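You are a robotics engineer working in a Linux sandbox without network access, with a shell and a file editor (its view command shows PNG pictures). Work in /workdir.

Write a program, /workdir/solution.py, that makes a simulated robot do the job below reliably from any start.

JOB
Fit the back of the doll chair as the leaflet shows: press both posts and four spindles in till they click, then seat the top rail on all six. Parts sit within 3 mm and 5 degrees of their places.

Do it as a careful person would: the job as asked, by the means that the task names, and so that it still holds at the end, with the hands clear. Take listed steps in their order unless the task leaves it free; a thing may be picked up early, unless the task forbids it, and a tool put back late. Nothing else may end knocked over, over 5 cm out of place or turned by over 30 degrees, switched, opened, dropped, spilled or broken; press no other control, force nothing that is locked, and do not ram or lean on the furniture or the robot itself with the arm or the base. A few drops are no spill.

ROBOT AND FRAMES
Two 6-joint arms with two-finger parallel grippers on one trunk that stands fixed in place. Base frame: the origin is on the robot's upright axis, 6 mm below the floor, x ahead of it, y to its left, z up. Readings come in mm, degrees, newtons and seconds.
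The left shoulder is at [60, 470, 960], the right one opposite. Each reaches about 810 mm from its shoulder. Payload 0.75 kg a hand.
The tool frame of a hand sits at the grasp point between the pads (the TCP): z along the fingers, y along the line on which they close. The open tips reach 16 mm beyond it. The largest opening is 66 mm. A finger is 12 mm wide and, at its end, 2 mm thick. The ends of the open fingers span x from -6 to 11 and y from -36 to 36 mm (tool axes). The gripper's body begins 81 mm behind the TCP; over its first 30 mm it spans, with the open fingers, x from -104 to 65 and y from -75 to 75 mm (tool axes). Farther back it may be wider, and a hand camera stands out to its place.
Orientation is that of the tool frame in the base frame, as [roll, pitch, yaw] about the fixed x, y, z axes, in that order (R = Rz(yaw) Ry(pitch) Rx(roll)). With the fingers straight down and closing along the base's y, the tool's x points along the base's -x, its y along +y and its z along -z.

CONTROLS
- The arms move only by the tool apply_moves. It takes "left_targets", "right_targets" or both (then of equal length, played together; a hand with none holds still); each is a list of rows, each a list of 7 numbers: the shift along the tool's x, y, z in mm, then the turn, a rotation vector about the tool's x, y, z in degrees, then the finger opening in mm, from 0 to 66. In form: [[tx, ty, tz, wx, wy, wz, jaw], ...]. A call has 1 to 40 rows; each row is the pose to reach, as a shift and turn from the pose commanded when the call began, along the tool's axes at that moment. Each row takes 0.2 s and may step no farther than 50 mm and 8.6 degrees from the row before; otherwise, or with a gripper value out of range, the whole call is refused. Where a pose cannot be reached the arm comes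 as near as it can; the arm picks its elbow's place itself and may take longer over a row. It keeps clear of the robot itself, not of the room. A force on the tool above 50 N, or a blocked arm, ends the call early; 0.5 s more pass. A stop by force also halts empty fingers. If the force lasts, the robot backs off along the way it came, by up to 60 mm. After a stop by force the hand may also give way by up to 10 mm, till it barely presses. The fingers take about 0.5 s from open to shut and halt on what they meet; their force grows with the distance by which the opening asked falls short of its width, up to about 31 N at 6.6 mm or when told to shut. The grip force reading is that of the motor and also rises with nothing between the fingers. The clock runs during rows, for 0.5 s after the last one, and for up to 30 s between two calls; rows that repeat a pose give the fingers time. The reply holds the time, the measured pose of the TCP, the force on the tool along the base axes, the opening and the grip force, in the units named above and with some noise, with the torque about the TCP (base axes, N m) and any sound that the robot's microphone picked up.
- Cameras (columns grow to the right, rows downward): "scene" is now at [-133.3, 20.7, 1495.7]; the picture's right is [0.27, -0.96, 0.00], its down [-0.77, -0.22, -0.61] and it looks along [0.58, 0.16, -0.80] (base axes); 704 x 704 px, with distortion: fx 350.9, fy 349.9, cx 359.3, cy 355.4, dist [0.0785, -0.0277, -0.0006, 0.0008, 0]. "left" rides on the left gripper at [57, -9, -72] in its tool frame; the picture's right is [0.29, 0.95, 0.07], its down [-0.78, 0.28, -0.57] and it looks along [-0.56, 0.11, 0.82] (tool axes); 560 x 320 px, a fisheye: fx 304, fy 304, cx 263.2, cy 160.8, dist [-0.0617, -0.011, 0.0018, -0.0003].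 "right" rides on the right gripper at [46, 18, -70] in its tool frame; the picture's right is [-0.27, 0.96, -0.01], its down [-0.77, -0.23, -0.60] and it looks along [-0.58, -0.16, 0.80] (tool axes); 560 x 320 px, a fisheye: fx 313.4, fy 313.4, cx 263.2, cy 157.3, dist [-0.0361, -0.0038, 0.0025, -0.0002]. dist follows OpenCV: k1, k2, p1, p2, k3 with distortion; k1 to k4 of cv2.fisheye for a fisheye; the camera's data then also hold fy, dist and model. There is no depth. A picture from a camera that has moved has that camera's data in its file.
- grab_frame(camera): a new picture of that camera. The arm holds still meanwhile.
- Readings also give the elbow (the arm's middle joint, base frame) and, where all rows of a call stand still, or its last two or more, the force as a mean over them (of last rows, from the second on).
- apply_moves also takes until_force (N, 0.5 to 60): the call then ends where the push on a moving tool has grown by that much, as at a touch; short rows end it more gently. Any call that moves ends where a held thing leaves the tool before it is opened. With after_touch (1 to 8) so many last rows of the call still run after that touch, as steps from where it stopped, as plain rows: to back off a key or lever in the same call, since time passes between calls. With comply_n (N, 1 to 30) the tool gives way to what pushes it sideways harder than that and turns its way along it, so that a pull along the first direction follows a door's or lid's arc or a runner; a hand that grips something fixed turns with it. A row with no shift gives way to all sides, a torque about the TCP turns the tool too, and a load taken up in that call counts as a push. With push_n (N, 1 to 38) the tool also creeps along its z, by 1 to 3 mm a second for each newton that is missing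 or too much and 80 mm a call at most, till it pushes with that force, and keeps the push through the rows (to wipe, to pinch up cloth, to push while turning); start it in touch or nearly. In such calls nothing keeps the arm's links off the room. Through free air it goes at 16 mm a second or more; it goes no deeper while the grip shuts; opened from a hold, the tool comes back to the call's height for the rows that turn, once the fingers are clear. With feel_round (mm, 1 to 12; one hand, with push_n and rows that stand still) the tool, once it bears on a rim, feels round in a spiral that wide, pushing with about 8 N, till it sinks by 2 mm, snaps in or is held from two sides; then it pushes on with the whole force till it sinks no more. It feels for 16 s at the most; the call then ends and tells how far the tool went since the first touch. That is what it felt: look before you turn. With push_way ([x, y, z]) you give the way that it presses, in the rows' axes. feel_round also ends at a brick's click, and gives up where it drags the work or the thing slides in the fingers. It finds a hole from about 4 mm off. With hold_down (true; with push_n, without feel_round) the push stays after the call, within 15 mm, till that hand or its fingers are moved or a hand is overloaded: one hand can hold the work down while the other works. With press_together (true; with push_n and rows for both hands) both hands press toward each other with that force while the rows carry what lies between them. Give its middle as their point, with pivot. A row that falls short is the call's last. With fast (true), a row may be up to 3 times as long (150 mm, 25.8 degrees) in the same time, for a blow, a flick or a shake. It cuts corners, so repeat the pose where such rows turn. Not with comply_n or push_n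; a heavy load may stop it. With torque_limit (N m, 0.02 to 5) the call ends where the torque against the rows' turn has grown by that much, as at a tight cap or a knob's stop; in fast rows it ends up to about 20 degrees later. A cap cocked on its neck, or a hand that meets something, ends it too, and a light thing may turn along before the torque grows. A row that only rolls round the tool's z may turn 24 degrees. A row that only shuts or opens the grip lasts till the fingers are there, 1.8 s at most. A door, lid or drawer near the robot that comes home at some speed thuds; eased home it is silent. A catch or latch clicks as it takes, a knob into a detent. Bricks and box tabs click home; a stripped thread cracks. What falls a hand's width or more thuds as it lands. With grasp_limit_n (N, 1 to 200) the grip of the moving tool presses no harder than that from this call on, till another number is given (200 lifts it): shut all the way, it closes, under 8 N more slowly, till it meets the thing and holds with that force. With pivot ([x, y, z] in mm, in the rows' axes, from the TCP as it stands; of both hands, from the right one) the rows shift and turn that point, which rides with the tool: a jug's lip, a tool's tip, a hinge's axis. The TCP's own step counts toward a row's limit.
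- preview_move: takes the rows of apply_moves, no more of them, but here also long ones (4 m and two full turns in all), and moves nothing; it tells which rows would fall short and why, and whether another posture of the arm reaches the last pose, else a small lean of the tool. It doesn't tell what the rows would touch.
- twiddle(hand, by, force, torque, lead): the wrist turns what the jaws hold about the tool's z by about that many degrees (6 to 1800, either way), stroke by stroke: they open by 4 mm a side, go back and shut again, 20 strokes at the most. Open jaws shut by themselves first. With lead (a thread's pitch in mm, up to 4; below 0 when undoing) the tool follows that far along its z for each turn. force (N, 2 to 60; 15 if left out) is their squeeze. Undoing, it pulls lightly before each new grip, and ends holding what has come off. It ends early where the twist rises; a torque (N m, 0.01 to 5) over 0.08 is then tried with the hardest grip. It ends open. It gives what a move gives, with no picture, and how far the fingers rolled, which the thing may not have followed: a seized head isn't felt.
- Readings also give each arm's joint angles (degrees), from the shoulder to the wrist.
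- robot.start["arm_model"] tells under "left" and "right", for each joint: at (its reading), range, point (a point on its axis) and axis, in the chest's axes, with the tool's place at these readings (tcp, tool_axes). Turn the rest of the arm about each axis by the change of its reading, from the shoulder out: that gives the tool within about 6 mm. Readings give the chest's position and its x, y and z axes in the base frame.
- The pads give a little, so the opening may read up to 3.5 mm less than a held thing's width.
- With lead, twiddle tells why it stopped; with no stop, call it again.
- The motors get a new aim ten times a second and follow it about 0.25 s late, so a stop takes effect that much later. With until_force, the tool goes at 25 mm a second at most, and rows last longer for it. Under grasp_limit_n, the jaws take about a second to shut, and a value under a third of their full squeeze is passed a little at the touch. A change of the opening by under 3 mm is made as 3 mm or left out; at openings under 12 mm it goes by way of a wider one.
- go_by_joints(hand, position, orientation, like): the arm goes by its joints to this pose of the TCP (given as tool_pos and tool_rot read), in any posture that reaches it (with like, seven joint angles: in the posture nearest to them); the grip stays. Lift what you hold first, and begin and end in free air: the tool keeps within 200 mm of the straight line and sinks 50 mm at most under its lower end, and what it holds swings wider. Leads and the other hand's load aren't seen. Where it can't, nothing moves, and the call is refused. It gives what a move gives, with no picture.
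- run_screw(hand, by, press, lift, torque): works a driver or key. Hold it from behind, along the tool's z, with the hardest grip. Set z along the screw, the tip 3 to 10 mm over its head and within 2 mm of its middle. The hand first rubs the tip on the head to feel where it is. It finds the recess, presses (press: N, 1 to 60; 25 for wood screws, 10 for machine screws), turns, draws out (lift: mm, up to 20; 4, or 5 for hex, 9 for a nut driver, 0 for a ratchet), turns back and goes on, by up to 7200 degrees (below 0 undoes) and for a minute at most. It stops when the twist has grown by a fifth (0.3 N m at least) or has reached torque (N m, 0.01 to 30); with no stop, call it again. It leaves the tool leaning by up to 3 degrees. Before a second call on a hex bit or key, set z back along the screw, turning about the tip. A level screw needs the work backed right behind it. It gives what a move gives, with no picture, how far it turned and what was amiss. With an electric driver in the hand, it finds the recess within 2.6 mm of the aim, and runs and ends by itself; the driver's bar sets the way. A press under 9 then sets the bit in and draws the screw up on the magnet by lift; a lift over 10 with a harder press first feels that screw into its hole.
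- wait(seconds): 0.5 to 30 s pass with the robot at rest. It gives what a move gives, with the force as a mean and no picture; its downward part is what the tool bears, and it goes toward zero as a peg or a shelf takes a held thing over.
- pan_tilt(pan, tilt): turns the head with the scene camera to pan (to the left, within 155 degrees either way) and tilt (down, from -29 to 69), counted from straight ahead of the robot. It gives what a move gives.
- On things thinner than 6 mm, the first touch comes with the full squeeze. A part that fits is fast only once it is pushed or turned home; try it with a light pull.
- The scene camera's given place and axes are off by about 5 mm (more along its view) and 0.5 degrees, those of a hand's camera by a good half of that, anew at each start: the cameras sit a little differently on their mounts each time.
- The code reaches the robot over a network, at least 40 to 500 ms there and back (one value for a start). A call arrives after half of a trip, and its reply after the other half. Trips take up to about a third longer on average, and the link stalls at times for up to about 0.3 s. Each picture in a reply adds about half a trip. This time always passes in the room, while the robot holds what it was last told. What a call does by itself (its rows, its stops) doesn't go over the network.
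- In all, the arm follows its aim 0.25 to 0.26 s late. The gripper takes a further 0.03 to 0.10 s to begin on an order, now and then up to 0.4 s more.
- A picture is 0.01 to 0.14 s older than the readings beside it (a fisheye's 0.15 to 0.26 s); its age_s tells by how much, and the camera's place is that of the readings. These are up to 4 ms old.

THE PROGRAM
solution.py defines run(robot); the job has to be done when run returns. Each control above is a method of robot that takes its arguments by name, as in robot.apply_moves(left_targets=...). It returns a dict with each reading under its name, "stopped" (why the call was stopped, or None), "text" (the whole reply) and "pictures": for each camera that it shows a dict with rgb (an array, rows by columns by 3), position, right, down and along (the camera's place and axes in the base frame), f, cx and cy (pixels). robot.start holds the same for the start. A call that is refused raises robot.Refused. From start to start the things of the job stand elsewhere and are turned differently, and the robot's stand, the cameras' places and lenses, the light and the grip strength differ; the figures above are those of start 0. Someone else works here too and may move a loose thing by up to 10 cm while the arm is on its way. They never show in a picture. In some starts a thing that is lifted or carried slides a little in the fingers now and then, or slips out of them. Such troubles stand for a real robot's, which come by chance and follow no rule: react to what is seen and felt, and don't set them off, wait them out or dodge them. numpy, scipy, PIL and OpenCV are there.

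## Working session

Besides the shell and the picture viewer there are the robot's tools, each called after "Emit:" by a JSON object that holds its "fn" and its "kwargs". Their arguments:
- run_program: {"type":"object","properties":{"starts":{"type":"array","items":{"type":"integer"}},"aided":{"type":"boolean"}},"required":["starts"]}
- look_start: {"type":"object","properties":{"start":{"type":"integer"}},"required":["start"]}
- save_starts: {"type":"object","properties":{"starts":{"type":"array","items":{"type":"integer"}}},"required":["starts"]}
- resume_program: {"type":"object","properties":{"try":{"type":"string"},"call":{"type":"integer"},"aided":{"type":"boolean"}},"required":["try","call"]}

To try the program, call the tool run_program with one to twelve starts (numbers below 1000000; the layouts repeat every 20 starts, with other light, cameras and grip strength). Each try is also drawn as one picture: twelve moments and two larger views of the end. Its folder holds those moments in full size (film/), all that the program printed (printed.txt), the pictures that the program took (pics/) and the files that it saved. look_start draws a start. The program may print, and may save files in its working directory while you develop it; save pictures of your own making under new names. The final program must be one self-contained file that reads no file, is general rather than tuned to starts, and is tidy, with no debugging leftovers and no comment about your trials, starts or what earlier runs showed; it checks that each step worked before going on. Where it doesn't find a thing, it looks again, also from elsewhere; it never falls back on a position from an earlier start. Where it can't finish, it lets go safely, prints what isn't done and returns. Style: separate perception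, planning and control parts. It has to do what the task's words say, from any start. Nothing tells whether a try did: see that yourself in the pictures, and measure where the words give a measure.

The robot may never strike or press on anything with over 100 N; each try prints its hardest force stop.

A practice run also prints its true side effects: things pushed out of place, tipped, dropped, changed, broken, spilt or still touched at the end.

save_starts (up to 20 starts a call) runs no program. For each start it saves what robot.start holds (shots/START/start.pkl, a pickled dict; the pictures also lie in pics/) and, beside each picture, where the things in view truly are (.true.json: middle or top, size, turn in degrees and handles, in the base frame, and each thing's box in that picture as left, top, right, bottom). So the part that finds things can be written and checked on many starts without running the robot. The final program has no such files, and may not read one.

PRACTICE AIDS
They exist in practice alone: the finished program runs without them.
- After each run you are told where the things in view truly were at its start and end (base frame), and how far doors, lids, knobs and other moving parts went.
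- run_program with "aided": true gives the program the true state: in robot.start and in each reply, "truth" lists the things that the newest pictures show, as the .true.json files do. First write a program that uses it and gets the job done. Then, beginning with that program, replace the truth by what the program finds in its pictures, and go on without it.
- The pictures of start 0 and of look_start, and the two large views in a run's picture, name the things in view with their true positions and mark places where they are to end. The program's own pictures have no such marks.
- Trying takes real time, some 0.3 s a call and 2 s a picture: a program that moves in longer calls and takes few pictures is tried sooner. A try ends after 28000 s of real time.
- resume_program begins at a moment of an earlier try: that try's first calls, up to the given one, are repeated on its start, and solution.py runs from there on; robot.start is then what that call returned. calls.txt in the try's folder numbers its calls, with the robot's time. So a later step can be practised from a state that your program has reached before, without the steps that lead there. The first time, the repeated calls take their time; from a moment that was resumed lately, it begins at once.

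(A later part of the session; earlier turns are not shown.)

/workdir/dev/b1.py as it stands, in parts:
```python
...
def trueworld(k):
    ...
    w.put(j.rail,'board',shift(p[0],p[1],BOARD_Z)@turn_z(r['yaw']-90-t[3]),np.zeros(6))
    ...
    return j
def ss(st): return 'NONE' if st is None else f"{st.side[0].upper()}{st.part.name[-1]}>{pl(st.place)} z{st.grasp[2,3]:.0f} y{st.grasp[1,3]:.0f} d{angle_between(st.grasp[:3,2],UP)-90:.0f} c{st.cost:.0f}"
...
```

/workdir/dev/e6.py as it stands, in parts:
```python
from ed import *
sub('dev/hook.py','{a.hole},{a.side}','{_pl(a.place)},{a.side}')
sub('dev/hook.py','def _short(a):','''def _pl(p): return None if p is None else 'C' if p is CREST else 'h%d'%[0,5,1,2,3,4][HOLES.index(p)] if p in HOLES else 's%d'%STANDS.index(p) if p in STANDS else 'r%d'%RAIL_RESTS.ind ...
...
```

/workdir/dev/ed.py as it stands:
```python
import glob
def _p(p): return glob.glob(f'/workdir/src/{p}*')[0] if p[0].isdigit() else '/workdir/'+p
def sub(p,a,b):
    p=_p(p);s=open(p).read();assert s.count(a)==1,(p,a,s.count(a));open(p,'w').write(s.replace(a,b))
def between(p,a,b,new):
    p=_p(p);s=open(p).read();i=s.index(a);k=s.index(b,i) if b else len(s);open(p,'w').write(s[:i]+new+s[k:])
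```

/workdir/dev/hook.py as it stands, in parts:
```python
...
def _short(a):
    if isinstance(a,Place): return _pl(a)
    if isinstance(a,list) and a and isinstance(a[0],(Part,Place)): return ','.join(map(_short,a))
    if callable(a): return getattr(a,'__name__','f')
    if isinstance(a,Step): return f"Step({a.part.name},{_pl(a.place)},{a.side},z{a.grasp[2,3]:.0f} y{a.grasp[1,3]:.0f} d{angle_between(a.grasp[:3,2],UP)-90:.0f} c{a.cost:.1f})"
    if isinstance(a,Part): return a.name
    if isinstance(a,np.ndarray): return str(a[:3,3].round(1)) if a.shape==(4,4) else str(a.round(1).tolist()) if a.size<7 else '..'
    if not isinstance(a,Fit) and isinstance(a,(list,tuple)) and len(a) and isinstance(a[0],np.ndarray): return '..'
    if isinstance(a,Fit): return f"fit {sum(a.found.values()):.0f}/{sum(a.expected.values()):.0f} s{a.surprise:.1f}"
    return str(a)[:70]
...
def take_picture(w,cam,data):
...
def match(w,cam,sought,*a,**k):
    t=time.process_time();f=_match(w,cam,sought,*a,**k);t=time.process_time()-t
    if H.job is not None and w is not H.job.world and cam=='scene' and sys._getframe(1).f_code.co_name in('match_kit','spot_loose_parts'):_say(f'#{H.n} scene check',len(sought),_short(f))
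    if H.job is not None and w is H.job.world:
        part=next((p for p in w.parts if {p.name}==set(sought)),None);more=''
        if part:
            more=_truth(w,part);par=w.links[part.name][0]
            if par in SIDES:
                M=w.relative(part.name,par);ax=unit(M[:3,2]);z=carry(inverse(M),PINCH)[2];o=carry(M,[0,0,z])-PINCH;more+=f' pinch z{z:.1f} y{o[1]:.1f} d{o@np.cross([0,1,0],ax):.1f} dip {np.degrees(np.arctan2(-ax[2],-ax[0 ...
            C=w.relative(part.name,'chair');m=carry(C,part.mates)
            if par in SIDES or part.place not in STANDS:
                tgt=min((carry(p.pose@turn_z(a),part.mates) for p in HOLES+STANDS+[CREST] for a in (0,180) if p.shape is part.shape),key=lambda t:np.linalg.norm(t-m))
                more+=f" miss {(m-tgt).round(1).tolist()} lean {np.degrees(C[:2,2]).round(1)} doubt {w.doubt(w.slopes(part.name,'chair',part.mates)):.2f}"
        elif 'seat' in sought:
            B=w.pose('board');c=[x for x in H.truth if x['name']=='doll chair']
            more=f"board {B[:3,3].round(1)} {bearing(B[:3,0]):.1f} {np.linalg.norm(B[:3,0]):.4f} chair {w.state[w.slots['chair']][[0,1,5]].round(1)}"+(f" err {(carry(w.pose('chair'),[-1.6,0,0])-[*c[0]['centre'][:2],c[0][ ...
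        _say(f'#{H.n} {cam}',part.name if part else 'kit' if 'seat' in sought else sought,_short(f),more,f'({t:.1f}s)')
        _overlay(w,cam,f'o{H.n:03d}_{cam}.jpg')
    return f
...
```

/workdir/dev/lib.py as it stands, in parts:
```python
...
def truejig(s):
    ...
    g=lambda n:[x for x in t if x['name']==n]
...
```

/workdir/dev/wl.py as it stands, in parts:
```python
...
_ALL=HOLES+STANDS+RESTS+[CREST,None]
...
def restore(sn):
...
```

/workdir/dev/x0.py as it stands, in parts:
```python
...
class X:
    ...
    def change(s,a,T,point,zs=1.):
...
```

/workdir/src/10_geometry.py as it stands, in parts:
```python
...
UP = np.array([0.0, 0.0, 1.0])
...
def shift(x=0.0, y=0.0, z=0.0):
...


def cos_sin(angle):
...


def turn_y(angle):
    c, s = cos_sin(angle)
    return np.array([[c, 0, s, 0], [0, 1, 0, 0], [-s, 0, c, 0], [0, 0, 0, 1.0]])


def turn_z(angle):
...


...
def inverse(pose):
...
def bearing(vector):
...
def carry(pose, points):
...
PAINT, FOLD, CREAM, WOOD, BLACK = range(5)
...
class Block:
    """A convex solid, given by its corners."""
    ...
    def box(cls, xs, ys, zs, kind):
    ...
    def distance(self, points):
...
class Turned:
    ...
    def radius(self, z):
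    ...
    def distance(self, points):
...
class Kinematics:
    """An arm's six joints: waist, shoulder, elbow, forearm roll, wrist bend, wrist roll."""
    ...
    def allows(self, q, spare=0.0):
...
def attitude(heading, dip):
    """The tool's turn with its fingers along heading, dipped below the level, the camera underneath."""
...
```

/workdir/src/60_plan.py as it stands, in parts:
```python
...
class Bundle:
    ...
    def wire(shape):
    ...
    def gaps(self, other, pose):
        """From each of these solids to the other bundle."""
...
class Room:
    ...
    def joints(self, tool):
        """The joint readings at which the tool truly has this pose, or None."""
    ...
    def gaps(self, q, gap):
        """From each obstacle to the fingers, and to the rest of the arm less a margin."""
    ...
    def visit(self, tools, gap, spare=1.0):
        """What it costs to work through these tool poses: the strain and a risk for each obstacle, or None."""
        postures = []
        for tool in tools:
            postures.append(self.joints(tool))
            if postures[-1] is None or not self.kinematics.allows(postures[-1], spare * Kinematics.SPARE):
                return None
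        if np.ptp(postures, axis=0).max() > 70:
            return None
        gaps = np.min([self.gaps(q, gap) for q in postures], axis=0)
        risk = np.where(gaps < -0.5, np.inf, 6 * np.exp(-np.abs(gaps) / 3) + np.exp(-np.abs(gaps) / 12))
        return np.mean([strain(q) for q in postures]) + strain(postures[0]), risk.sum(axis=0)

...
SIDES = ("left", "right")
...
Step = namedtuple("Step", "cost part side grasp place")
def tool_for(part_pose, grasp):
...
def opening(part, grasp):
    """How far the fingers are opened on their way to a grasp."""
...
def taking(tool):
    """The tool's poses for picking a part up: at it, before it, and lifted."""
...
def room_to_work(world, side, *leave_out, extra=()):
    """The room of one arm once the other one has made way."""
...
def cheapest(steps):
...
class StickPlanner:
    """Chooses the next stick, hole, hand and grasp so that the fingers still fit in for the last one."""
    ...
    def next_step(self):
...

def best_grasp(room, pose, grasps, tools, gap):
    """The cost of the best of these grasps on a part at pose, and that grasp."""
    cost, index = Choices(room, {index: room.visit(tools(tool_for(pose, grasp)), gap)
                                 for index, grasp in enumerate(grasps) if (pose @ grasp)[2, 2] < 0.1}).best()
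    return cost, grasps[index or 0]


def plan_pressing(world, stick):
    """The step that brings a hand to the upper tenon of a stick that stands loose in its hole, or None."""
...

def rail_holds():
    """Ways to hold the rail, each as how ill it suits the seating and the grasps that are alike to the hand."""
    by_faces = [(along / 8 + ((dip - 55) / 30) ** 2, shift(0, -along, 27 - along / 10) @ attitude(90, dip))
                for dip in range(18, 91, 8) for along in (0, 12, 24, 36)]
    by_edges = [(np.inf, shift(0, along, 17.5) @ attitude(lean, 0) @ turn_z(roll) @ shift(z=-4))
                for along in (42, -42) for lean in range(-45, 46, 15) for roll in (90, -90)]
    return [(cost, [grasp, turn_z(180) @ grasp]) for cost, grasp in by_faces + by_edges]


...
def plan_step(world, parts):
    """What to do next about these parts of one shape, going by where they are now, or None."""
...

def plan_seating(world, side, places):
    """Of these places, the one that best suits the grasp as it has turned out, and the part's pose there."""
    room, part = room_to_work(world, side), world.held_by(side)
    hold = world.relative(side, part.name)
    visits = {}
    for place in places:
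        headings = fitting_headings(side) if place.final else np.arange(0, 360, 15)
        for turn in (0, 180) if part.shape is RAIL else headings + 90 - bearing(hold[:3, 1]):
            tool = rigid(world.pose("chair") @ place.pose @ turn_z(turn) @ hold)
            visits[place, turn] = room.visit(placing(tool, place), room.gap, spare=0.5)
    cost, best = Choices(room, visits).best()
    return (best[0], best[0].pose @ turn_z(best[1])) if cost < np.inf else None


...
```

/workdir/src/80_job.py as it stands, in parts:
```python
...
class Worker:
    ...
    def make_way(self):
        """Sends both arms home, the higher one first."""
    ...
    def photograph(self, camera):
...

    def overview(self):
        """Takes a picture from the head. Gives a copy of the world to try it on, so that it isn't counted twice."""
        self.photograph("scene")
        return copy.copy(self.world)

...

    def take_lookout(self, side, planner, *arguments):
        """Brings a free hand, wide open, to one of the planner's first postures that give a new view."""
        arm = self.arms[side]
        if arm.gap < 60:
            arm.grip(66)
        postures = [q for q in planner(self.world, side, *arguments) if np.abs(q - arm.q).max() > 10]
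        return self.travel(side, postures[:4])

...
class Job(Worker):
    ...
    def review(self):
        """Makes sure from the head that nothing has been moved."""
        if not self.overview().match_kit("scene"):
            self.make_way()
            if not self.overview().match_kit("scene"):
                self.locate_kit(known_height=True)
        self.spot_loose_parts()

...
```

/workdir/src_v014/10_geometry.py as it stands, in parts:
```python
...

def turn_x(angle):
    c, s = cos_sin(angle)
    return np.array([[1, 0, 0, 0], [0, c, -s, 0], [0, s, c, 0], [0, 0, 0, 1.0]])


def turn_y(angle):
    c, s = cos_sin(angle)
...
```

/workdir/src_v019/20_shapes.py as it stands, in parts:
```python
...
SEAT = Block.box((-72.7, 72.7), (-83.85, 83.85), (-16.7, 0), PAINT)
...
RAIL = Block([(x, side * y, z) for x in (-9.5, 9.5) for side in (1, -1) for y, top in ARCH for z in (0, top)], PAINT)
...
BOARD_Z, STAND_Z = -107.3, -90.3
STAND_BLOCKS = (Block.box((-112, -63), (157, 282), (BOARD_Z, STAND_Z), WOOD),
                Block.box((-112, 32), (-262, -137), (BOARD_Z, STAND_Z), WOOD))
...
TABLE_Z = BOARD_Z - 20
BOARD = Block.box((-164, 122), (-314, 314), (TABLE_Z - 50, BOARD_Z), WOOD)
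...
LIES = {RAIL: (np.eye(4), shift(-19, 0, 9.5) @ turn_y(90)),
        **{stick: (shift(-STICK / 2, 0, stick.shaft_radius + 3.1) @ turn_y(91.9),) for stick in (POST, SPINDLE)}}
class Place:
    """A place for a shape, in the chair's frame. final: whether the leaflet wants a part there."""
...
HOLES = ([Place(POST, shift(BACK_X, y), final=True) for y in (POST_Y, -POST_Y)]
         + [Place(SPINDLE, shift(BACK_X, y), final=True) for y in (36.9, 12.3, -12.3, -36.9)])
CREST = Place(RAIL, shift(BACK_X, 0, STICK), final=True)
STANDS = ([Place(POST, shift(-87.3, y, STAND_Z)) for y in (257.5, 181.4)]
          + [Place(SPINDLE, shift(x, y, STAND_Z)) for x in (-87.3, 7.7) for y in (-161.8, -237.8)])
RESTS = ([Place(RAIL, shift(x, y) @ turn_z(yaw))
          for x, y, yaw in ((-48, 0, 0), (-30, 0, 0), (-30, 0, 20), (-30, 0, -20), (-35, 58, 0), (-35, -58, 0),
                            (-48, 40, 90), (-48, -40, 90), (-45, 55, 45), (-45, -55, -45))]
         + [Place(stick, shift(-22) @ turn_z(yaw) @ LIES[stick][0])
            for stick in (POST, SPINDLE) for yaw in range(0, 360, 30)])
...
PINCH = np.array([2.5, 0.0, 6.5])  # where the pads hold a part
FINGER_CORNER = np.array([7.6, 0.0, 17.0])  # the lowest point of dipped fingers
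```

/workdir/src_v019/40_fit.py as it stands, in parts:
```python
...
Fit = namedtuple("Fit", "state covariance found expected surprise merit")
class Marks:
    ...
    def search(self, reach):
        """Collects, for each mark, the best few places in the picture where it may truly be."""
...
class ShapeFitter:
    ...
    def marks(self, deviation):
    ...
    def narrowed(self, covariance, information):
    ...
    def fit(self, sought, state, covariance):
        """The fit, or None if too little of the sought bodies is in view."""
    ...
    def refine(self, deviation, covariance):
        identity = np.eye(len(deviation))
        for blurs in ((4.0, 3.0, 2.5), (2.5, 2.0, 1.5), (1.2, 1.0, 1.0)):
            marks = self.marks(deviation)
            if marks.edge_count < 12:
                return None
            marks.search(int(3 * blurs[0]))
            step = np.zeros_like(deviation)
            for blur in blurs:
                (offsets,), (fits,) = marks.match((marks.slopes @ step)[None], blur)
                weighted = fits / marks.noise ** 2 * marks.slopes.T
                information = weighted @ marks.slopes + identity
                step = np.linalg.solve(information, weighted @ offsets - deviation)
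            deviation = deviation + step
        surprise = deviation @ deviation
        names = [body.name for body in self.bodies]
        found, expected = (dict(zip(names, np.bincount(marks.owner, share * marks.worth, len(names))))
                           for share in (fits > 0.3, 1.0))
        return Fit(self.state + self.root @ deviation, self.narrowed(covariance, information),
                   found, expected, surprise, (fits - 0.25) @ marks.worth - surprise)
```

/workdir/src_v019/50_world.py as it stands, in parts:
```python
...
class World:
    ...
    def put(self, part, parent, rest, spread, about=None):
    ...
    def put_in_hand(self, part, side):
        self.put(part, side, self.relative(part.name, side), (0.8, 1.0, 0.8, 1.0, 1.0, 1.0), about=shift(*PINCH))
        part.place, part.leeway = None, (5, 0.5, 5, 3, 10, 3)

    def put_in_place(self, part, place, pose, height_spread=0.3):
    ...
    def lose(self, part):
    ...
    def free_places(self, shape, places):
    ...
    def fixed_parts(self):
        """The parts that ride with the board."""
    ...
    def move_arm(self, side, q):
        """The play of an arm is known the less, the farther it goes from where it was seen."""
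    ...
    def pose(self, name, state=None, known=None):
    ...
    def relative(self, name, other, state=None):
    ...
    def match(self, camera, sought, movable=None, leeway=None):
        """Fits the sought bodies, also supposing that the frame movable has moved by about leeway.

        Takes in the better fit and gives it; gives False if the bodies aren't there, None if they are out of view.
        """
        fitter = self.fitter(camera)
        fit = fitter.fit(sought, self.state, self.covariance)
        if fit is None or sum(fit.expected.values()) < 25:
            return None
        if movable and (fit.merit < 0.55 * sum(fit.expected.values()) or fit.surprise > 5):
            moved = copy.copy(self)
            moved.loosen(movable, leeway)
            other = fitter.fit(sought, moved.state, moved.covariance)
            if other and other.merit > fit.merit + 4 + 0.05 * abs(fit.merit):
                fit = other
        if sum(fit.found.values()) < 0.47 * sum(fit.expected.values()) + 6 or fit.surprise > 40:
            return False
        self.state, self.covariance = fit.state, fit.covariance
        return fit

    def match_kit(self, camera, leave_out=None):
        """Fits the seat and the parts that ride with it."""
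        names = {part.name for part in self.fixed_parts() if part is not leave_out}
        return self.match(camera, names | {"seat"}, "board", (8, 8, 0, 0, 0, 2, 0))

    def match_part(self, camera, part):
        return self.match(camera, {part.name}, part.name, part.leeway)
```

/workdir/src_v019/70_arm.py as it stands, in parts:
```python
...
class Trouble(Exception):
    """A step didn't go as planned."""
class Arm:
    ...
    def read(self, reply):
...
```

View /workdir/v/badfit.png

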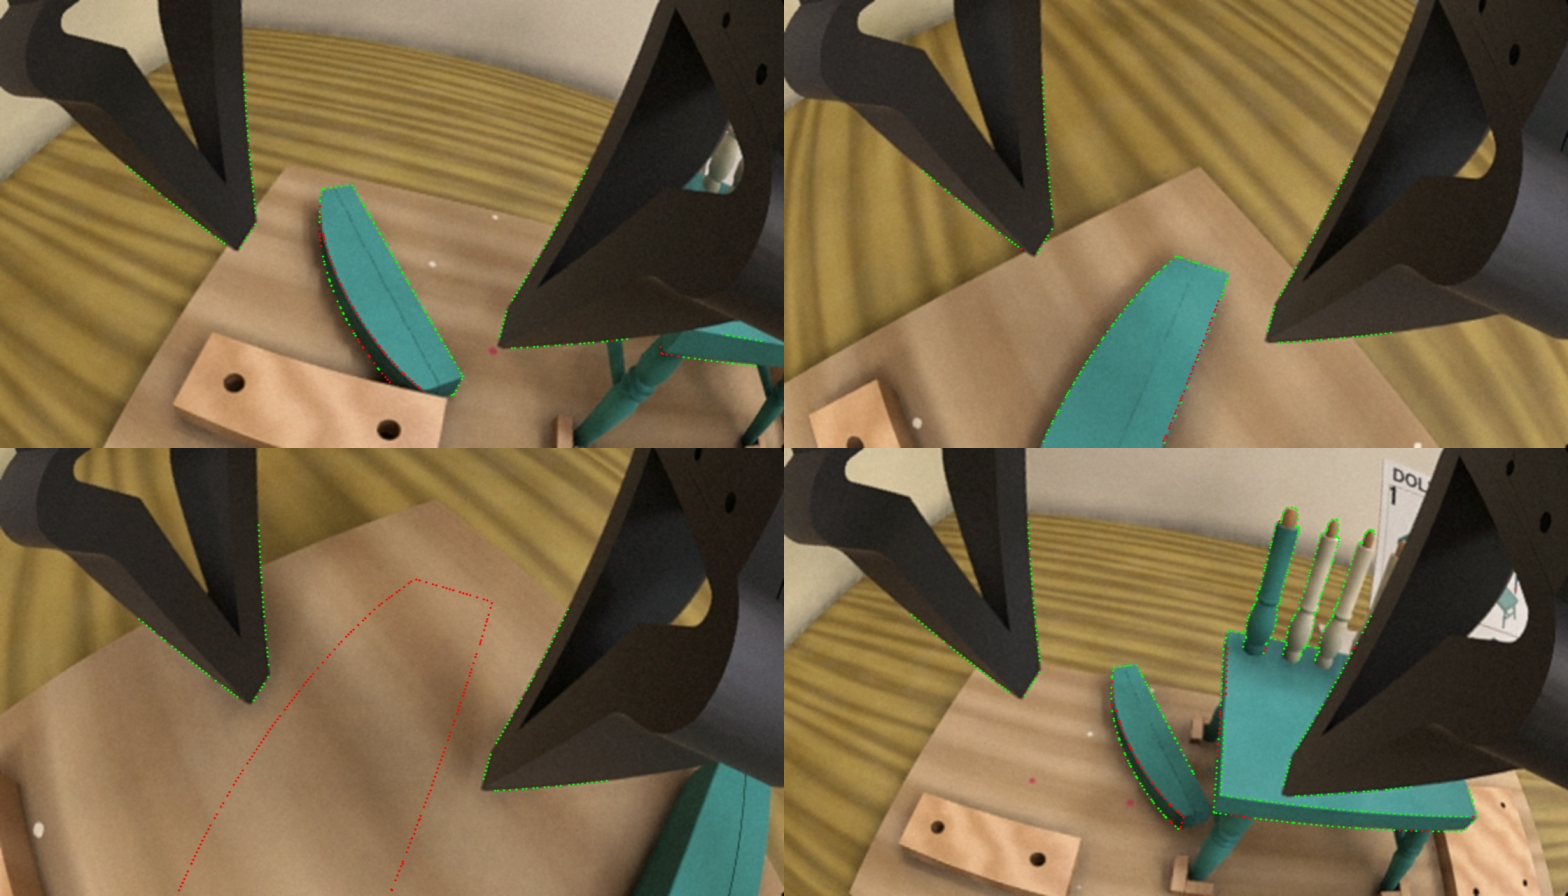

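```bash
cd /workdir && cat dev/b1.py; cat dev/fault.py; cat dev/faults.txt; python - <<'E'
import re,glob,numpy as np
A={'stick':[],'rail':[],'kit':[]};S=[]
for f in glob.glob('runs/0[12][01345]*/trace.txt'):
    if f[5:8]<'014':continue
    inap=False
    for l in open(f):
        if '> approach' in l: inap=True
        if '> pick_up' in l or '!!' in l: inap=False
        m=re.search(r'#\d+ (?:left|right) (post \d|spindle \d|top rail|kit) fit (\d+)/(\d+) s([\d.]+)',l)
        if m and inap:
            k='rail' if 'rail' in m[1] else 'kit' if m[1]=='kit' else 'stick';A[k].append((int(m[2])/int(m[3]),float(m[4])))
for k,v in A.items(): v=np.array(v);print(k,len(v),np.percentile(v[:,0],[0,1,3,10,50]).round(2),np.percentile(v[:,1],[50,90,97,99,100]).round(1))
E
```

```text
# offline: kit search on start pictures + planning on true layouts
from lib import *
def jigpose(t): return shift(*t[:3])@turn_z(t[3])@sized(t[4])
def pl(p): return None if p is None else 'C' if p is CREST else 'h%d'%[0,5,1,2,3,4][HOLES.index(p)] if p in HOLES else 's%d'%STANDS.index(p) if p in STANDS else 'r%d'%RESTS.index(p)
class FR:
    def __init__(s,k): s.start=pickle.load(open(f'/workdir/shots/{k}/start.pkl','rb'))
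def truerail(k): return [x for x in json.load(open(f'/workdir/shots/{k%20}/pics/000_scene.true.json'))['things'] if x['name']=='top rail'][0]
def trueworld(k):
    j=Job(FR(k));w=j.world;t=truejig(k);w.link('board',None,jigpose(t),(.3,.3,.3,0,0,.1,.001));r=truerail(k);p=carry(inverse(jigpose(t)),r['centre']);j.rail=j.parts[-1]
    w.put(j.rail,'board',shift(p[0],p[1],BOARD_Z)@turn_z(r['yaw']-90-t[3]),np.zeros(6))
    for h,a in j.arms.items():a.q=a.kinematics.joints(j.HOMES[h]);w.move_arm(h,a.q)
    return j
def ss(st): return 'NONE' if st is None else f"{st.side[0].upper()}{st.part.name[-1]}>{pl(st.place)} z{st.grasp[2,3]:.0f} y{st.grasp[1,3]:.0f} d{angle_between(st.grasp[:3,2],UP)-90:.0f} c{st.cost:.0f}"
if __name__=='__main__':
  rng=np.random.default_rng(1)
  for k in eval(sys.argv[2]):
    if sys.argv[1]=='find':
        j=Job(FR(k));w=j.world;t=time.time();ok=Search(w,'scene').find_kit(False);t1=time.time();B=w.pose('board');ok2=ok and Search(w,'scene').find_part(j.parts[-1],B[:3,3],450);r=truerail(k)
        print(k,ok,np.r_[B[:3,3],bearing(B[:3,0]),np.linalg.norm(B[:3,0])]-truejig(k),ok2 and (carry(w.relative('top rail','board'),[0,0,19])-carry(inverse(jigpose(truejig(k))),r['centre']),round(wrapped(bearing(w.pose('top rail')[:3,1])-r['yaw'],180))),round(t1-t,1),round(time.time()-t1,1),flush=True)
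    elif sys.argv[1]=='lying':
        out=[]
        for i in (0,3,6):
          j=trueworld(k);w=j.world
          for p,h in zip(j.parts[:i],HOLES):w.put_in_place(p,h,h.pose);p.fitted=True
          for x,y,z in ((60,190,BOARD_Z),(-135,0,BOARD_Z),(-20,0,0)):
            p=j.parts[i];w.lose(p);w.put(p,'board',shift(x,-y if i<6 else y,z)@shift(25*(i<6 and y>0))@turn_z(rng.uniform(0,360))@LIES[p.shape][-1],np.zeros(6));out.append(ss(plan_step(w,[p])))
        print(k,' | '.join(out),flush=True)
    else:
        j=trueworld(k);w=j.world;out=[];t=time.time()
        while P:=[p for p in j.parts if not p.fitted]:
            st=plan_step(w,[p for p in P if p.shape is P[0].shape]);out.append(ss(st))
            if st is None or len(out)>10:break
            w.put_in_place(st.part,st.place,st.place.pose);st.part.fitted=st.place.final
        print(k,' | '.join(out[5:]),round(time.time()-t),flush=True)

# ---------------------------------------------------------------- fault injection (development only)
import json
def _layout(start):
    t=start['truth'];t=t['things'] if isinstance(t,dict) else t
    c=lambda t:np.array([x for x in t if x['name']=='doll chair'][0]['centre'][:2])
    return min(range(20),key=lambda k:np.linalg.norm(c(t)-c(json.load(open(f'/workdir/shots/{k}/pics/000_scene.true.json'))['things'])))
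class Fa: plan={};count={}
def _due(name):
    Fa.count[name]=Fa.count.get(name,0)+1;f=Fa.plan.get(f'{name}{Fa.count[name]}')
    if f:_say('FAULT',name,f)
    return f
def _act(j,side,f):
    w=j.world;a=j.arms[side]
    if f[0]=='drop':
        if len(f)>1:j.slide(side,shift(z=f[1][2])@w.pose(side));j.slide(side,shift(*f[1][:2])@w.pose(side))
        a.grip(64);a.play([a.command]*4);w.lose(w.held_by(side));raise Trouble('dropped')
    if f[0]=='slide':   # the belief is wrong by this twist about the pinch
        w.state=w.state.copy();w.state[w.slots[w.held_by(side).name]]+=f[1]
    if f[0]=='move':
        w.state=w.state.copy();w.state[w.slots[f[1]][[0,1,5]]]+=f[2]
    if f[0]=='stop':
        a.finish(j.call('apply_moves',**{side+'_targets':[[*(a.kinematics.tool(a.command)[2,:3]*-d),0,0,0,a.jaw] for d in range(8,200,8)]}),a.command)
def _wrap(name,after=False):
    f=getattr(Job,name)
    def g(j,*a,**k):
        side=a[0].side if isinstance(a[0],Step) else a[0];x=_due(name)
        if x and x[0]=='skip':return
        if x and not after:_act(j,side,x)
        r=f(j,*a,**k)
        if x and after:_act(j,side,x)
        return r
    setattr(Job,name,g)
for _n in ('check_grasp','approach','bring','enter','press','press_on_shoulder'):_wrap(_n)
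_run2=run
def run(robot):
    Fa.plan=eval(open('/workdir/dev/faults.txt').read()).get(_layout(robot.start),{});_run2(robot)
{4:{'bring1':('drop',(20,-40,80))},
 11:{'bring3':('drop',(-10,30,80))},
 0:{'check_grasp5':('drop',(-20,0,25))},
 9:{'check_grasp3':('drop',(-20,-30,25))},
 2:{'bring7':('drop',(0,-30,110))},
 10:{'bring6':('drop',(-20,30,80))}}
stick 360 [0.55 0.71 0.74 0.84 0.96] [ 1.3  3.1  5.1 10.  19.6]
rail 73 [0.63 0.68 0.73 0.81 0.97] [ 1.8  4.1  8.4 16.7 23.4]
kit 386 [0.5  0.61 0.67 0.75 0.88] [ 5.1 15.5 22.2 27.6 35.8]
```

```bash
cd /workdir && python - <<'E'
import sys;sys.path.insert(0,'dev')
from ed import *
sub('40','''        surprise = deviation @ deviation
        names = [body.name for body in self.bodies]
        found, expected = (dict(zip(names, np.bincount(marks.owner, share * marks.worth, len(names))))
                           for share in (fits > 0.3, 1.0))
        return Fit(self.state + self.root @ deviation, self.narrowed(covariance, information),
                   found, expected, surprise, (fits - 0.25) @ marks.worth - surprise)
''','''        surprise = deviation @ deviation
        return Fit(self.state + self.root @ deviation, self.narrowed(covariance, information),
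                   (fits > 0.3) @ marks.worth, marks.worth.sum(), surprise, (fits - 0.25) @ marks.worth - surprise)
''')
sub('50','sum(fit.expected.values()) < 25','fit.expected < 25')
sub('50','0.55 * sum(fit.expected.values())','0.55 * fit.expected')
sub('50','sum(fit.found.values()) < 0.47 * sum(fit.expected.values()) + 6','fit.found < 0.47 * fit.expected + 6')
between('50','    def match_kit','    def match_part','''    def match_kit(self, camera, leave_out=None):
        """Fits the seat and the parts that ride with it. Only the head, which stands still, can tell if they moved."""
        names = {part.name for part in self.fixed_parts() if part is not leave_out} | {"seat"}
        if camera == "scene":
            return self.match(camera, names, "board", (8, 8, 0, 0, 0, 2, 0))
        return self.match(camera, names, camera, 3 * self.PLAY)

''')
sub('dev/hook.py','{sum(a.found.values()):.0f}/{sum(a.expected.values()):.0f}','{a.found:.0f}/{a.expected:.0f}')
sub('dev/hook.py','''chair {w.state[w.slots['chair']][[0,1,5]].round(1)}"''','''chair {w.state[w.slots['chair']][[0,1,5]].round(1)} play {w.state[w.slots[cam]].round(1) if cam in SIDES else ''}"''')
E
cat >> dev/wl.py <<'E'
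def wrapped(angle, period=360.0): return (angle + period / 2) % period - period / 2
def fs(f): return f and f"{f.found:.0f}/{f.expected:.0f} s{f.surprise:.1f} m{f.merit:.0f}"
class Log:
    def __init__(s,d):
        s.d=d;L=pickle.load(open(d+'/log.pkl','rb'));s.W={e[0]:e for e in L if e[1]=='world'};s.P={e[0]:e[4] for e in L if e[1]=='grab_frame'};s.L=L
    def load(s,n,w=None):
        cam=s.W[n][2];sn=s.W[n][3]
        if w is None: w=restore(sn)
        else:
            for h in SIDES: w.move_arm(h,sn['postures'][h]);w.arms[h].gap=sn['gaps'][h]
        w.take_picture(cam,{**s.P[n][cam],'rgb':cv2.imread(f'{s.d}/p{n:03d}.png')[...,::-1]});return w,cam
E
cat > dev/r5.py <<'E'
exec(open('/workdir/dev/wl.py').read())
L=Log('runs/021_start51007');w=None
for n in (230,232):
    w,cam=L.load(n,w);p=[p for p in w.parts if p.name=='spindle 1'][0]
    print(n,w.postures['left'],'plain',fs(copy.copy(w).match(cam,{q.name for q in w.fixed_parts() if q is not p}|{'seat'})))
    print(fs(w.match_kit(cam,p)),w.state[w.slots['left']],w.state[w.slots['left joints']]);print(fs(w.match_part(cam,p)),w.state[w.slots['left']])
E
python dev/r5.py
```

```text
230 [ 80.63  49.66  68.   -78.    63.63 114.88] plain 294/312 s25.3 m153
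294/312 s25.3 m153 [-0.4  -0.02  0.68  0.04 -0.09 -0.08] [-0.08  0.04  0.45  0.3  -1.1  -3.39]
71/75 s1.2 m46 [-0.27 -0.05  0.65  0.04 -0.08 -0.03]
232 [ 76.95  56.07  62.59 -80.37  60.05 115.21] plain False
58/72 s3.3 m32 [2.75 0.43 1.45 0.3  0.04 0.01] [-0.07  0.09  0.44  0.31 -1.13 -3.4 ]
124/125 s0.8 m84 [ 2.82  0.29  1.24  0.31  0.03 -0.01]
```

```bash
cd /workdir && python - <<'E'
import sys;sys.path.insert(0,'dev')
from ed import *
between('80','    def overview(self','    def take_lookout','''    def overview(self, leave_out=None):
        """Fits the kit as the head sees it. That view is always the same, so it counts only if it shows a change."""
        self.photograph("scene")
        world, trial = self.world, copy.copy(self.world)
        fit = trial.match_kit("scene", leave_out)
        if np.abs(carry(trial.pose("board"), SEAT.corners) - carry(world.pose("board"), SEAT.corners)).max() > 3:
            vars(world).update(vars(trial))
        return fit

    def look(self, side, part=None):
        """Takes a picture from a hand and fits the kit, then the part. Gives the last fit."""
        self.photograph(side)
        fit = self.world.match_kit(side, part)
        if fit is False and self.overview(part) is False:
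            raise Trouble("the chair is not where it was")
        return self.world.match_part(side, part) if part else fit

''')
sub('80','''        if not self.overview().match_kit("scene"):
            self.make_way()
            if not self.overview().match_kit("scene"):''','''        if not self.overview():
            self.make_way()
            if not self.overview():''')
E
sed -i 's/^from lib import \*/from lib import *\ndef wrapped(angle, period=360.0): return (angle + period \/ 2) % period - period \/ 2/' dev/b1.py
cat > dev/b2.py <<'E'
# coverage of the planner for parts that lie about. usage: b2.py stand|flat|post|spindle layouts n
from b1 import *
mode=sys.argv[1];res=[];T=[]
FEET=[Block.box((a*75-14,a*75+14),(b*83-14,b*83+14),(BOARD_Z,BOARD_Z+40),WOOD) for a in (1,-1) for b in (1,-1)]
for k in eval(sys.argv[2]):
  rng=np.random.default_rng(k)
  for n in range(int(sys.argv[3])):
    j=trueworld(k);w=j.world;i={'post':rng.integers(2),'spindle':2+rng.integers(4)}.get(mode,6)
    for p,h in zip(j.parts[:i],HOLES):w.put_in_place(p,h,h.pose);p.fitted=True
    p=j.parts[i];P0=w.relative(p.name,'board');w.lose(p)
    while True:
        r,a=100*np.sqrt(rng.uniform()),rng.uniform(0,360);xy=P0[:2,3]+r*np.array(cos_sin(a))
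        yaw=bearing(P0[:3,0])+rng.normal()*25 if i==6 else rng.uniform(0,360)
        z=BOARD_Z if -164<xy[0]<122 and abs(xy[1])<314 else TABLE_Z
        if STAND_BLOCKS[1].distance(np.array([[*xy,STAND_Z-8]]))[0]<-7:z=STAND_Z
        P=shift(*xy,z)@turn_z(yaw)@LIES[p.shape][0 if mode=='stand' else -1];pts=carry(P,p.shape.wire(6))
        if min(b.distance(pts+UP).min() for b in (*FEET,*STAND_BLOCKS,BOARD))>0 and all(o.shape.distance(carry(w.relative('board',o.name),pts)).min()>0 for o in w.parts):break
    w.put(p,'board',P,np.zeros(6));t=time.process_time();st=plan_step(w,[p]);T.append(time.process_time()-t);res.append(st is not None)
    if st is None or len(sys.argv)>4:print(k,xy.round(),round(z),round(yaw),ss(st),end=' ; ',flush=True)
print('\n',mode,sum(res),len(res),np.mean(T),max(T))
E
(python dev/b2.py stand 'range(20)' 3 > /tmp/a.txt &  python dev/b2.py flat 'range(20)' 3 > /tmp/b.txt; wait); (python dev/b2.py post 'range(20)' 1 > /tmp/c.txt &  python dev/b2.py spindle 'range(20)' 1 > /tmp/d.txt; wait); cat /tmp/[abcd].txt
```

```text
0 [ 91. 174.] -107 -36 NONE ; 7 [ 72. 147.] -107 -94 NONE ; 10 [ 86. 126.] -107 65 NONE ; 12 [ 24. 147.] -107 -24 NONE ; 12 [ 45. 222.] -107 -13 NONE ; 13 [ 65. 134.] -107 123 NONE ; 14 [ 31. 143.] -107 103 NONE ; 15 [ 62. 117.] -107 -99 NONE ; 
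 stand 52 60 0.44020609800000005 1.8421611969999958
0 [ 73. 216.] -107 -18 NONE ; 0 [ 91. 174.] -107 -36 NONE ; 2 [ 53. 169.] -107 -231 NONE ; 2 [-44. 189.] -107 -178 NONE ; 5 [ 79. 127.] -107 -59 NONE ; 6 [ -7. 136.] -107 -142 NONE ; 6 [109. 193.] -107 -207 NONE ; 7 [ 72. 147.] -107 -94 NONE ; 10 [ 27. 179.] -107 107 NONE ; 10 [ 86. 126.] -107 65 NONE ; 12 [ 83. 280.] -107 27 NONE ; 12 [ 24. 147.] -107 -24 NONE ; 12 [ 45. 222.] -107 -13 NONE ; 13 [ 65. 134.] -107 123 NONE ; 16 [ 57. 176.] -107 -132 NONE ; 19 [ 64. 157.] -107 -62 NONE ; 19 [-33. 143.] -107 7 NONE ; 
 flat 43 60 1.314069787783333 1.878671392000001
0 [-23. 193.] -107 45 NONE ; 7 [-49. 142.] -107 2 NONE ; 9 [-130.  225.] -107 280 NONE ; 15 [-41. 241.] -107 259 NONE ; 
 post 16 20 4.842363064200001 7.524042672999997
0 [  85. -209.] -107 218 NONE ; 1 [ -53. -181.] -90 10 NONE ; 3 [ -72. -208.] -90 210 NONE ; 4 [  78. -248.] -107 29 NONE ; 9 [  81. -281.] -107 310 NONE ; 11 [ -53. -179.] -90 25 NONE ; 12 [ -51. -147.] -90 65 NONE ; 15 [ -49. -146.] -90 351 NONE ; 16 [  62. -125.] -107 125 NONE ; 19 [   4. -209.] -90 32 NONE ; 
 spindle 10 20 4.471882305199999 7.760546038000001
```

```bash
cd /workdir && python - <<'E'
import sys;sys.path.insert(0,'dev')
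from ed import *
between('60','def rail_holds','def plan_seating','''def rail_holds(makeshift):
    """Ways to hold the rail, each as how ill it suits the seating and the grasps that are alike to the hand.

    makeshift: whether to add those that are only good for getting it out of a tight spot.
    """
    def by_faces(along, dip):
        return shift(0, -along, 27 - abs(along) / 10) @ attitude(90, dip)

    def by_edges(along, lean, roll):
        return shift(0, along, 17.5) @ attitude(lean, 0) @ turn_z(roll) @ shift(z=-4)

    holds = [(along / 8 + ((dip - 55) / 30) ** 2, by_faces(along, dip))
             for dip in range(18, 91, 8) for along in (0, 12, 24, 36)]
    holds += [(np.inf, by_edges(*way)) for way in itertools.product((42, -42), range(-45, 46, 15), (90, -90))]
    if makeshift:
        holds += [(np.inf, by_faces(*way)) for way in itertools.product((-70, -50, -25, 50, 70), range(25, 116, 15))]
        holds += [(np.inf, by_edges(*way))
                  for way in itertools.product((-60, -20, 20, 60), range(-60, 61, 15), (90, -90))]
    return [(cost, [grasp, turn_z(180) @ grasp]) for cost, grasp in holds]


def fallen_stick_holds(shape):
    """The same for a stick, with the very tips of the fingers, so that they clear what it lies on."""
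    holds = []
    for height, dip, roll in itertools.product((22, 56, 70, 84), range(-60, 61, 12), (0, 180)):
        cosine, sine = cos_sin(abs(dip))
        depth = (shape.radius(height) - 5 * sine) / cosine
        tips = shift(z=depth + PINCH[2] - FINGER_CORNER[2]) @ turn_z(roll)
        holds.append((abs(height - 56) / 25,
                      [shift(z=height) @ attitude(heading, dip) @ tips for heading in range(0, 360, 30)]))
    return holds


def plan_moving(world, part, holds, goals):
    """The step that takes a part straight to a goal, or to a rest from which better grasps get it there."""
    rooms = {side: room_to_work(world, side, part.name) for side in SIDES}
    sides, (awkwardness, alikes) = np.repeat(SIDES, len(holds)).tolist(), zip(*holds * len(SIDES))

    def table(pose, tools=taking, gap=None):
        costs, grasps = zip(*(best_grasp(rooms[side], pose, alike, tools, gap or opening(part, alike[0]))
                              for side, alike in zip(sides, alikes)))
        return np.array(costs), grasps

    take, grasps = table(world.pose(part.name))
    ahead = {goal: table(world.pose("chair") @ goal.pose, partial(placing, place=goal), 30)[0] + awkwardness
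             for goal in goals}
    if take.min() < np.inf and (take + list(ahead.values())).min() > 8:
        rests = {rest: table(world.pose("chair") @ rest.pose)[0] for rest in world.free_places(part.shape, RESTS)}
        for _ in range(2):
            onward = np.min(list(ahead.values()), axis=0)
            ahead.update({rest: there + 5.5 + abs(rest.pose[1, 3]) / 30 + (there + onward).min()
                          for rest, there in rests.items()})
    return cheapest(Step(cost, part, side, grasp, place)
                    for place, costs in ahead.items() for cost, side, grasp in zip(take + costs, sides, grasps))


def plan_step(world, parts):
    """What to do next about these parts of one shape, going by where they are now, or None."""
    standing = [part for part in parts if part.place in STANDS]
    for part in (part for part in parts if part not in standing):
        if part.shape is RAIL:
            step = (plan_moving(world, part, rail_holds(makeshift=False), [CREST])
                    or plan_moving(world, part, rail_holds(makeshift=True), [CREST]))
        elif part.place in HOLES:
            step = plan_pressing(world, part)
        else:
            step = plan_moving(world, part, fallen_stick_holds(part.shape), world.free_places(part.shape, STANDS))
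        if step:
            return step
    return StickPlanner(world, standing).next_step() if standing else None


''')
sub('20','''         + [Place(stick, shift(-22)''','''         + [Place(RAIL, shift(-32) @ turn_z(yaw) @ LIES[RAIL][1]) for yaw in (-25, 0, 25, 155, 180, 205)]
         + [Place(stick, shift(-22)''')
E
(python dev/b2.py stand 'range(20)' 3 > /tmp/a.txt &  python dev/b2.py flat 'range(20)' 3 > /tmp/b.txt; wait); (python dev/b2.py post 'range(20)' 1 > /tmp/c.txt &  python dev/b2.py spindle 'range(20)' 1 > /tmp/d.txt; wait); cat /tmp/[abcd].txt
```

```text
0 [ 91. 174.] -107 -36 NONE ; 7 [ 72. 147.] -107 -94 NONE ; 10 [ 86. 126.] -107 65 NONE ; 12 [ 24. 147.] -107 -24 NONE ; 12 [ 45. 222.] -107 -13 NONE ; 13 [ 65. 134.] -107 123 NONE ; 14 [ 31. 143.] -107 103 NONE ; 15 [ 62. 117.] -107 -99 NONE ; 
 stand 52 60 0.6620396525333334 2.707077646000002
0 [ 91. 174.] -107 -36 NONE ; 5 [ 79. 127.] -107 -59 NONE ; 6 [109. 193.] -107 -207 NONE ; 7 [ 72. 147.] -107 -94 NONE ; 10 [ 86. 126.] -107 65 NONE ; 12 [ 24. 147.] -107 -24 NONE ; 12 [ 45. 222.] -107 -13 NONE ; 13 [ 65. 134.] -107 123 NONE ; 
 flat 52 60 2.2441932833833325 4.882142127000009
7 [-49. 142.] -107 2 NONE ; 
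 post 19 20 6.4721251959 9.260248261000001
0 [  85. -209.] -107 218 NONE ; 3 [ -72. -208.] -90 210 NONE ; 11 [ -53. -179.] -90 25 NONE ; 12 [ -51. -147.] -90 65 NONE ; 16 [  62. -125.] -107 125 NONE ; 19 [   4. -209.] -90 32 NONE ; 
 spindle 14 20 4.3870142449 10.778065874999996
```

```bash
cd /workdir && cat > dev/b3.py <<'E'
from b1 import *
import collections
for k,x,y,yaw in ((0,91,174,-36),(7,72,147,-94),(10,86,126,65),(12,24,147,-24),(12,45,222,-13),(13,65,134,123),(14,31,143,103),(15,62,117,-99)):
  for lie in (0,1):
    j=trueworld(k);w=j.world
    for p,h in zip(j.parts[:6],HOLES):w.put_in_place(p,h,h.pose);p.fitted=True
    p=j.parts[6];w.put(p,'board',shift(x,y,BOARD_Z)@turn_z(yaw)@LIES[RAIL][lie],np.zeros(6));P=w.pose(p.name);room=room_to_work(w,'left',p.name);o=[]
    for spare in (1,.3):
        R=[]
        for c,al in rail_holds(True):
            for g in al:
                if (P@g)[2,2]>.1:continue
                Q=[room.joints(t) for t in taking(tool_for(P,g))]
                if any(q is None or not room.kinematics.allows(q,spare*Kinematics.SPARE) for q in Q):continue
                G=np.array([room.gaps(q,opening(p,g)) for q in Q]);i=np.unravel_index(G.argmin(),G.shape);R.append((round(float(G.min())),int(i[0]),int(i[1]),room.names[i[2]],round(float(G[0].min()))))
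        o.append((len(R),max(R,default=None),max((r[-1] for r in R),default=None)))
    print(k,x,y,yaw,lie,o)
E
python dev/b3.py
```

```text
0 91 174 -36 0 [(229, (-3, 0, 1, 'table', -3), -3), (236, (-3, 0, 1, 'table', -3), -3)]
0 91 174 -36 1 [(100, (-5, 0, 1, 'post 1', -5), -5), (100, (-5, 0, 1, 'post 1', -5), -5)]
7 72 147 -94 0 [(147, (-8, 0, 1, 'seat', -8), -8), (174, (-8, 0, 1, 'seat', -8), -8)]
7 72 147 -94 1 [(86, (-10, 0, 1, 'seat', -10), -10), (91, (-10, 0, 1, 'seat', -10), -10)]
10 86 126 65 0 [(100, (-2, 0, 1, 'seat', -2), -2), (130, (4, 0, 1, 'seat', 4), 4)]
10 86 126 65 1 [(79, (-10, 0, 1, 'seat', -10), -10), (111, (-1, 0, 1, 'seat', -1), -1)]
12 24 147 -24 0 [(65, (-13, 0, 1, 'seat', -13), -13), (101, (8, 0, 0, 'table', 8), 8)]
12 24 147 -24 1 [(14, (-13, 0, 1, 'seat', -13), -13), (29, (2, 0, 0, 'table', 2), 2)]
12 45 222 -13 0 [(33, (-44, 0, 1, 'table', -44), -44), (52, (-44, 0, 1, 'table', -44), -44)]
12 45 222 -13 1 [(0, None, None), (0, None, None)]
13 65 134 123 0 [(135, (-1, 0, 1, 'seat', -1), -1), (148, (5, 0, 1, 'seat', 5), 5)]
13 65 134 123 1 [(121, (-14, 0, 1, 'seat', -14), -14), (147, (-9, 2, 0, 'seat', -9), -9)]
14 31 143 103 0 [(153, (-3, 0, 1, 'table', -3), -3), (165, (-3, 0, 1, 'table', -3), -3)]
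14 31 143 103 1 [(147, (-11, 0, 1, 'table', -11), -11), (164, (-11, 0, 1, 'table', -11), -11)]
15 62 117 -99 0 [(109, (-9, 0, 0, 'seat', -9), -9), (118, (-9, 0, 0, 'seat', -9), -9)]
15 62 117 -99 1 [(57, (-13, 0, 1, 'seat', -13), -13), (60, (-13, 0, 1, 'seat', -13), -13)]
```

```bash
cd /workdir && python - <<'E'
import sys;sys.path.insert(0,'dev')
from ed import *
sub('60','def best_grasp(room, pose, grasps, tools, gap):','def best_grasp(room, pose, grasps, tools, gap, spare=1.0):')
sub('60','room.visit(tools(tool_for(pose, grasp)), gap)','room.visit(tools(tool_for(pose, grasp)), gap, spare)')
sub('60','def plan_moving(world, part, holds, goals):','def plan_moving(world, part, holds, goals, spare):')
sub('60','gap or opening(part, alike[0]))','gap or opening(part, alike[0]), spare)')
sub('60','rail_holds(makeshift=False), [CREST])','rail_holds(makeshift=False), [CREST], spare=1.0)')
sub('60','rail_holds(makeshift=True), [CREST])','rail_holds(makeshift=True), [CREST], spare=0.35)')
sub('60','''            step = plan_moving(world, part, fallen_stick_holds(part.shape), world.free_places(part.shape, STANDS))
''','''            stands = world.free_places(part.shape, STANDS)
            step = plan_moving(world, part, fallen_stick_holds(part.shape), stands, spare=0.5)
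''')
sub('60','''        """What it costs to work through these tool poses: the strain and a risk for each obstacle, or None."""
''','''        """What it costs to work through these tool poses: the strain and a risk for each obstacle, or None.

        spare: the share of their usual distance from their ends that the joints have to keep.
        """
''')
E
cat > dev/r6.py <<'E'
exec(open('/workdir/dev/wl.py').read())
L=Log('runs/021_start45005');w,_=L.load(max(L.W));p=[p for p in w.parts if p.shape is RAIL][0];P=w.pose(p.name);print(carry(w.relative(p.name,'board'),p.middle))
st=plan_step(w,[p]);print(st and (st.cost,st.side,st.grasp,_ALL.index(st.place)))
room=room_to_work(w,'left',p.name);R=[]
for c,al in rail_holds(True):
    for g in al:
        if (P@g)[2,2]>.1:continue
        Q=[room.joints(t) for t in taking(tool_for(P,g))]
        if any(q is None or not room.kinematics.allows(q,.35*Kinematics.SPARE) for q in Q):continue
        G=np.array([room.gaps(q,opening(p,g)) for q in Q]);i=np.unravel_index(G.argmin(),G.shape);R.append((round(float(G.min())),int(i[0]),int(i[1]),room.names[i[2]],round(g[1,3]),(P@g)[:3,2].round(2).tolist()))
print(sorted(R)[::-1][:8])
ex=[]
for s in range(20):
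    for c in ('scene','left','right'):
        t=[x for x in json.load(open(f'/workdir/shots/{s}/pics/000_{c}.true.json'))['things'] if 'leaflet' in x['name']]
        if t:
            j=truejig(s);q=carry(inverse(shift(*j[:3])@turn_z(j[3])),t[0]['centre']);ex.append((s,*q[:2].round().tolist(),t[0]['size']));break
print(ex)
E
python dev/r6.py
```

```text
[ 42.11 129.52 -97.89]
None
[(-21, 0, 1, 'seat', -19, [0.24, 0.07, -0.95]), (-22, 1, 1, 'post 1', 20, [-0.0, -0.0, -0.98]), (-22, 1, 1, 'post 1', 20, [-0.0, -0.0, -0.98]), (-22, 1, 1, 'post 1', -58, [0.47, 0.14, -0.85]), (-23, 0, 1, 'seat', -41, [0.24, 0.07, -0.95]), (-25, 0, 1, 'legs', -40, [0.47, 0.14, -0.85]), (-25, 0, 1, 'legs', -58, [0.47, 0.14, -0.85]), (-25, 0, 0, 'legs', 42, [-0.0, -0.0, -0.98])]
[(5, 239.0, -277.0, [407.0, 187.0, 257.0]), (10, 244.0, -142.0, [411.0, 189.0, 260.0]), (14, 264.0, -215.0, [389.0, 179.0, 246.0]), (16, 258.0, -242.0, [398.0, 183.0, 251.0]), (18, 264.0, -270.0, [418.0, 192.0, 264.0])]
```

```bash
cd /workdir && python - <<'E'
import sys;sys.path.insert(0,'dev')
from ed import *
sub('10','def turn_y(angle):','''def turn_x(angle):
    c, s = cos_sin(angle)
    return np.array([[1, 0, 0, 0], [0, c, -s, 0], [0, s, c, 0], [0, 0, 0, 1.0]])


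def turn_y(angle):''')
sub('60','''    if makeshift:
''','''    cants = [np.eye(4)]
    if makeshift:
        cants += [shift(z=6) @ turn_x(cant) @ shift(z=-10) for cant in (12, -12)]
''')
sub('60','''    return [(cost, [grasp, turn_z(180) @ grasp]) for cost, grasp in holds]''','''    return [(cost, [turn_z(turn) @ grasp @ cant for turn in (0, 180) for cant in cants]) for cost, grasp in holds]''')
sub('50','''        self.put(part, side, self.relative(part.name, side), (0.8''','''        pose = self.relative(part.name, side)
        if part.shape is RAIL:  # the pads turn it square
            _, across, along = max(pose[:3, 0], pose[:3, 2], key=lambda axis: abs(axis[1]))
            pose = shift(*PINCH) @ turn_x(-np.degrees(np.arctan(along / across))) @ shift(*-PINCH) @ pose
        self.put(part, side, pose, (0.8''')
E
sed -i '/^ex=\[\]/,$d' dev/r6.py; python dev/r6.py; (python dev/b2.py stand 'range(20)' 3 > /tmp/a.txt &  python dev/b2.py flat 'range(20)' 3 > /tmp/b.txt; wait); cat /tmp/[ab].txt
```

```text
[ 42.11 129.52 -97.89]
(np.float64(27.19991474435266), 'left', array([[  0.  ,  -0.21,   0.98,  -7.78],
       [ -1.  ,   0.  ,   0.  , -60.  ],
       [ -0.  ,  -0.98,  -0.21,  19.58],
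       [  0.  ,   0.  ,   0.  ,   1.  ]]), 18)
[(0, 0, 0, 'table', -42, [0.06, -0.2, -0.96]), (0, 0, 0, 'table', -60, [0.06, -0.2, -0.96]), (-5, 0, 1, 'post 1', -20, [0.06, -0.2, -0.96]), (-6, 0, 1, 'post 1', 18, [-0.18, -0.27, -0.93]), (-6, 0, 1, 'post 1', -20, [0.06, -0.2, -0.96]), (-7, 0, 1, 'post 1', 18, [-0.18, -0.27, -0.93]), (-8, 0, 1, 'seat', -40, [0.3, -0.12, -0.93]), (-8, 0, 1, 'seat', -58, [0.3, -0.12, -0.93])]

 stand 60 60 1.742185265983334 17.562568543
5 [ 79. 127.] -107 -59 NONE ; 
 flat 59 60 3.9932526439166662 16.001746682999993
```

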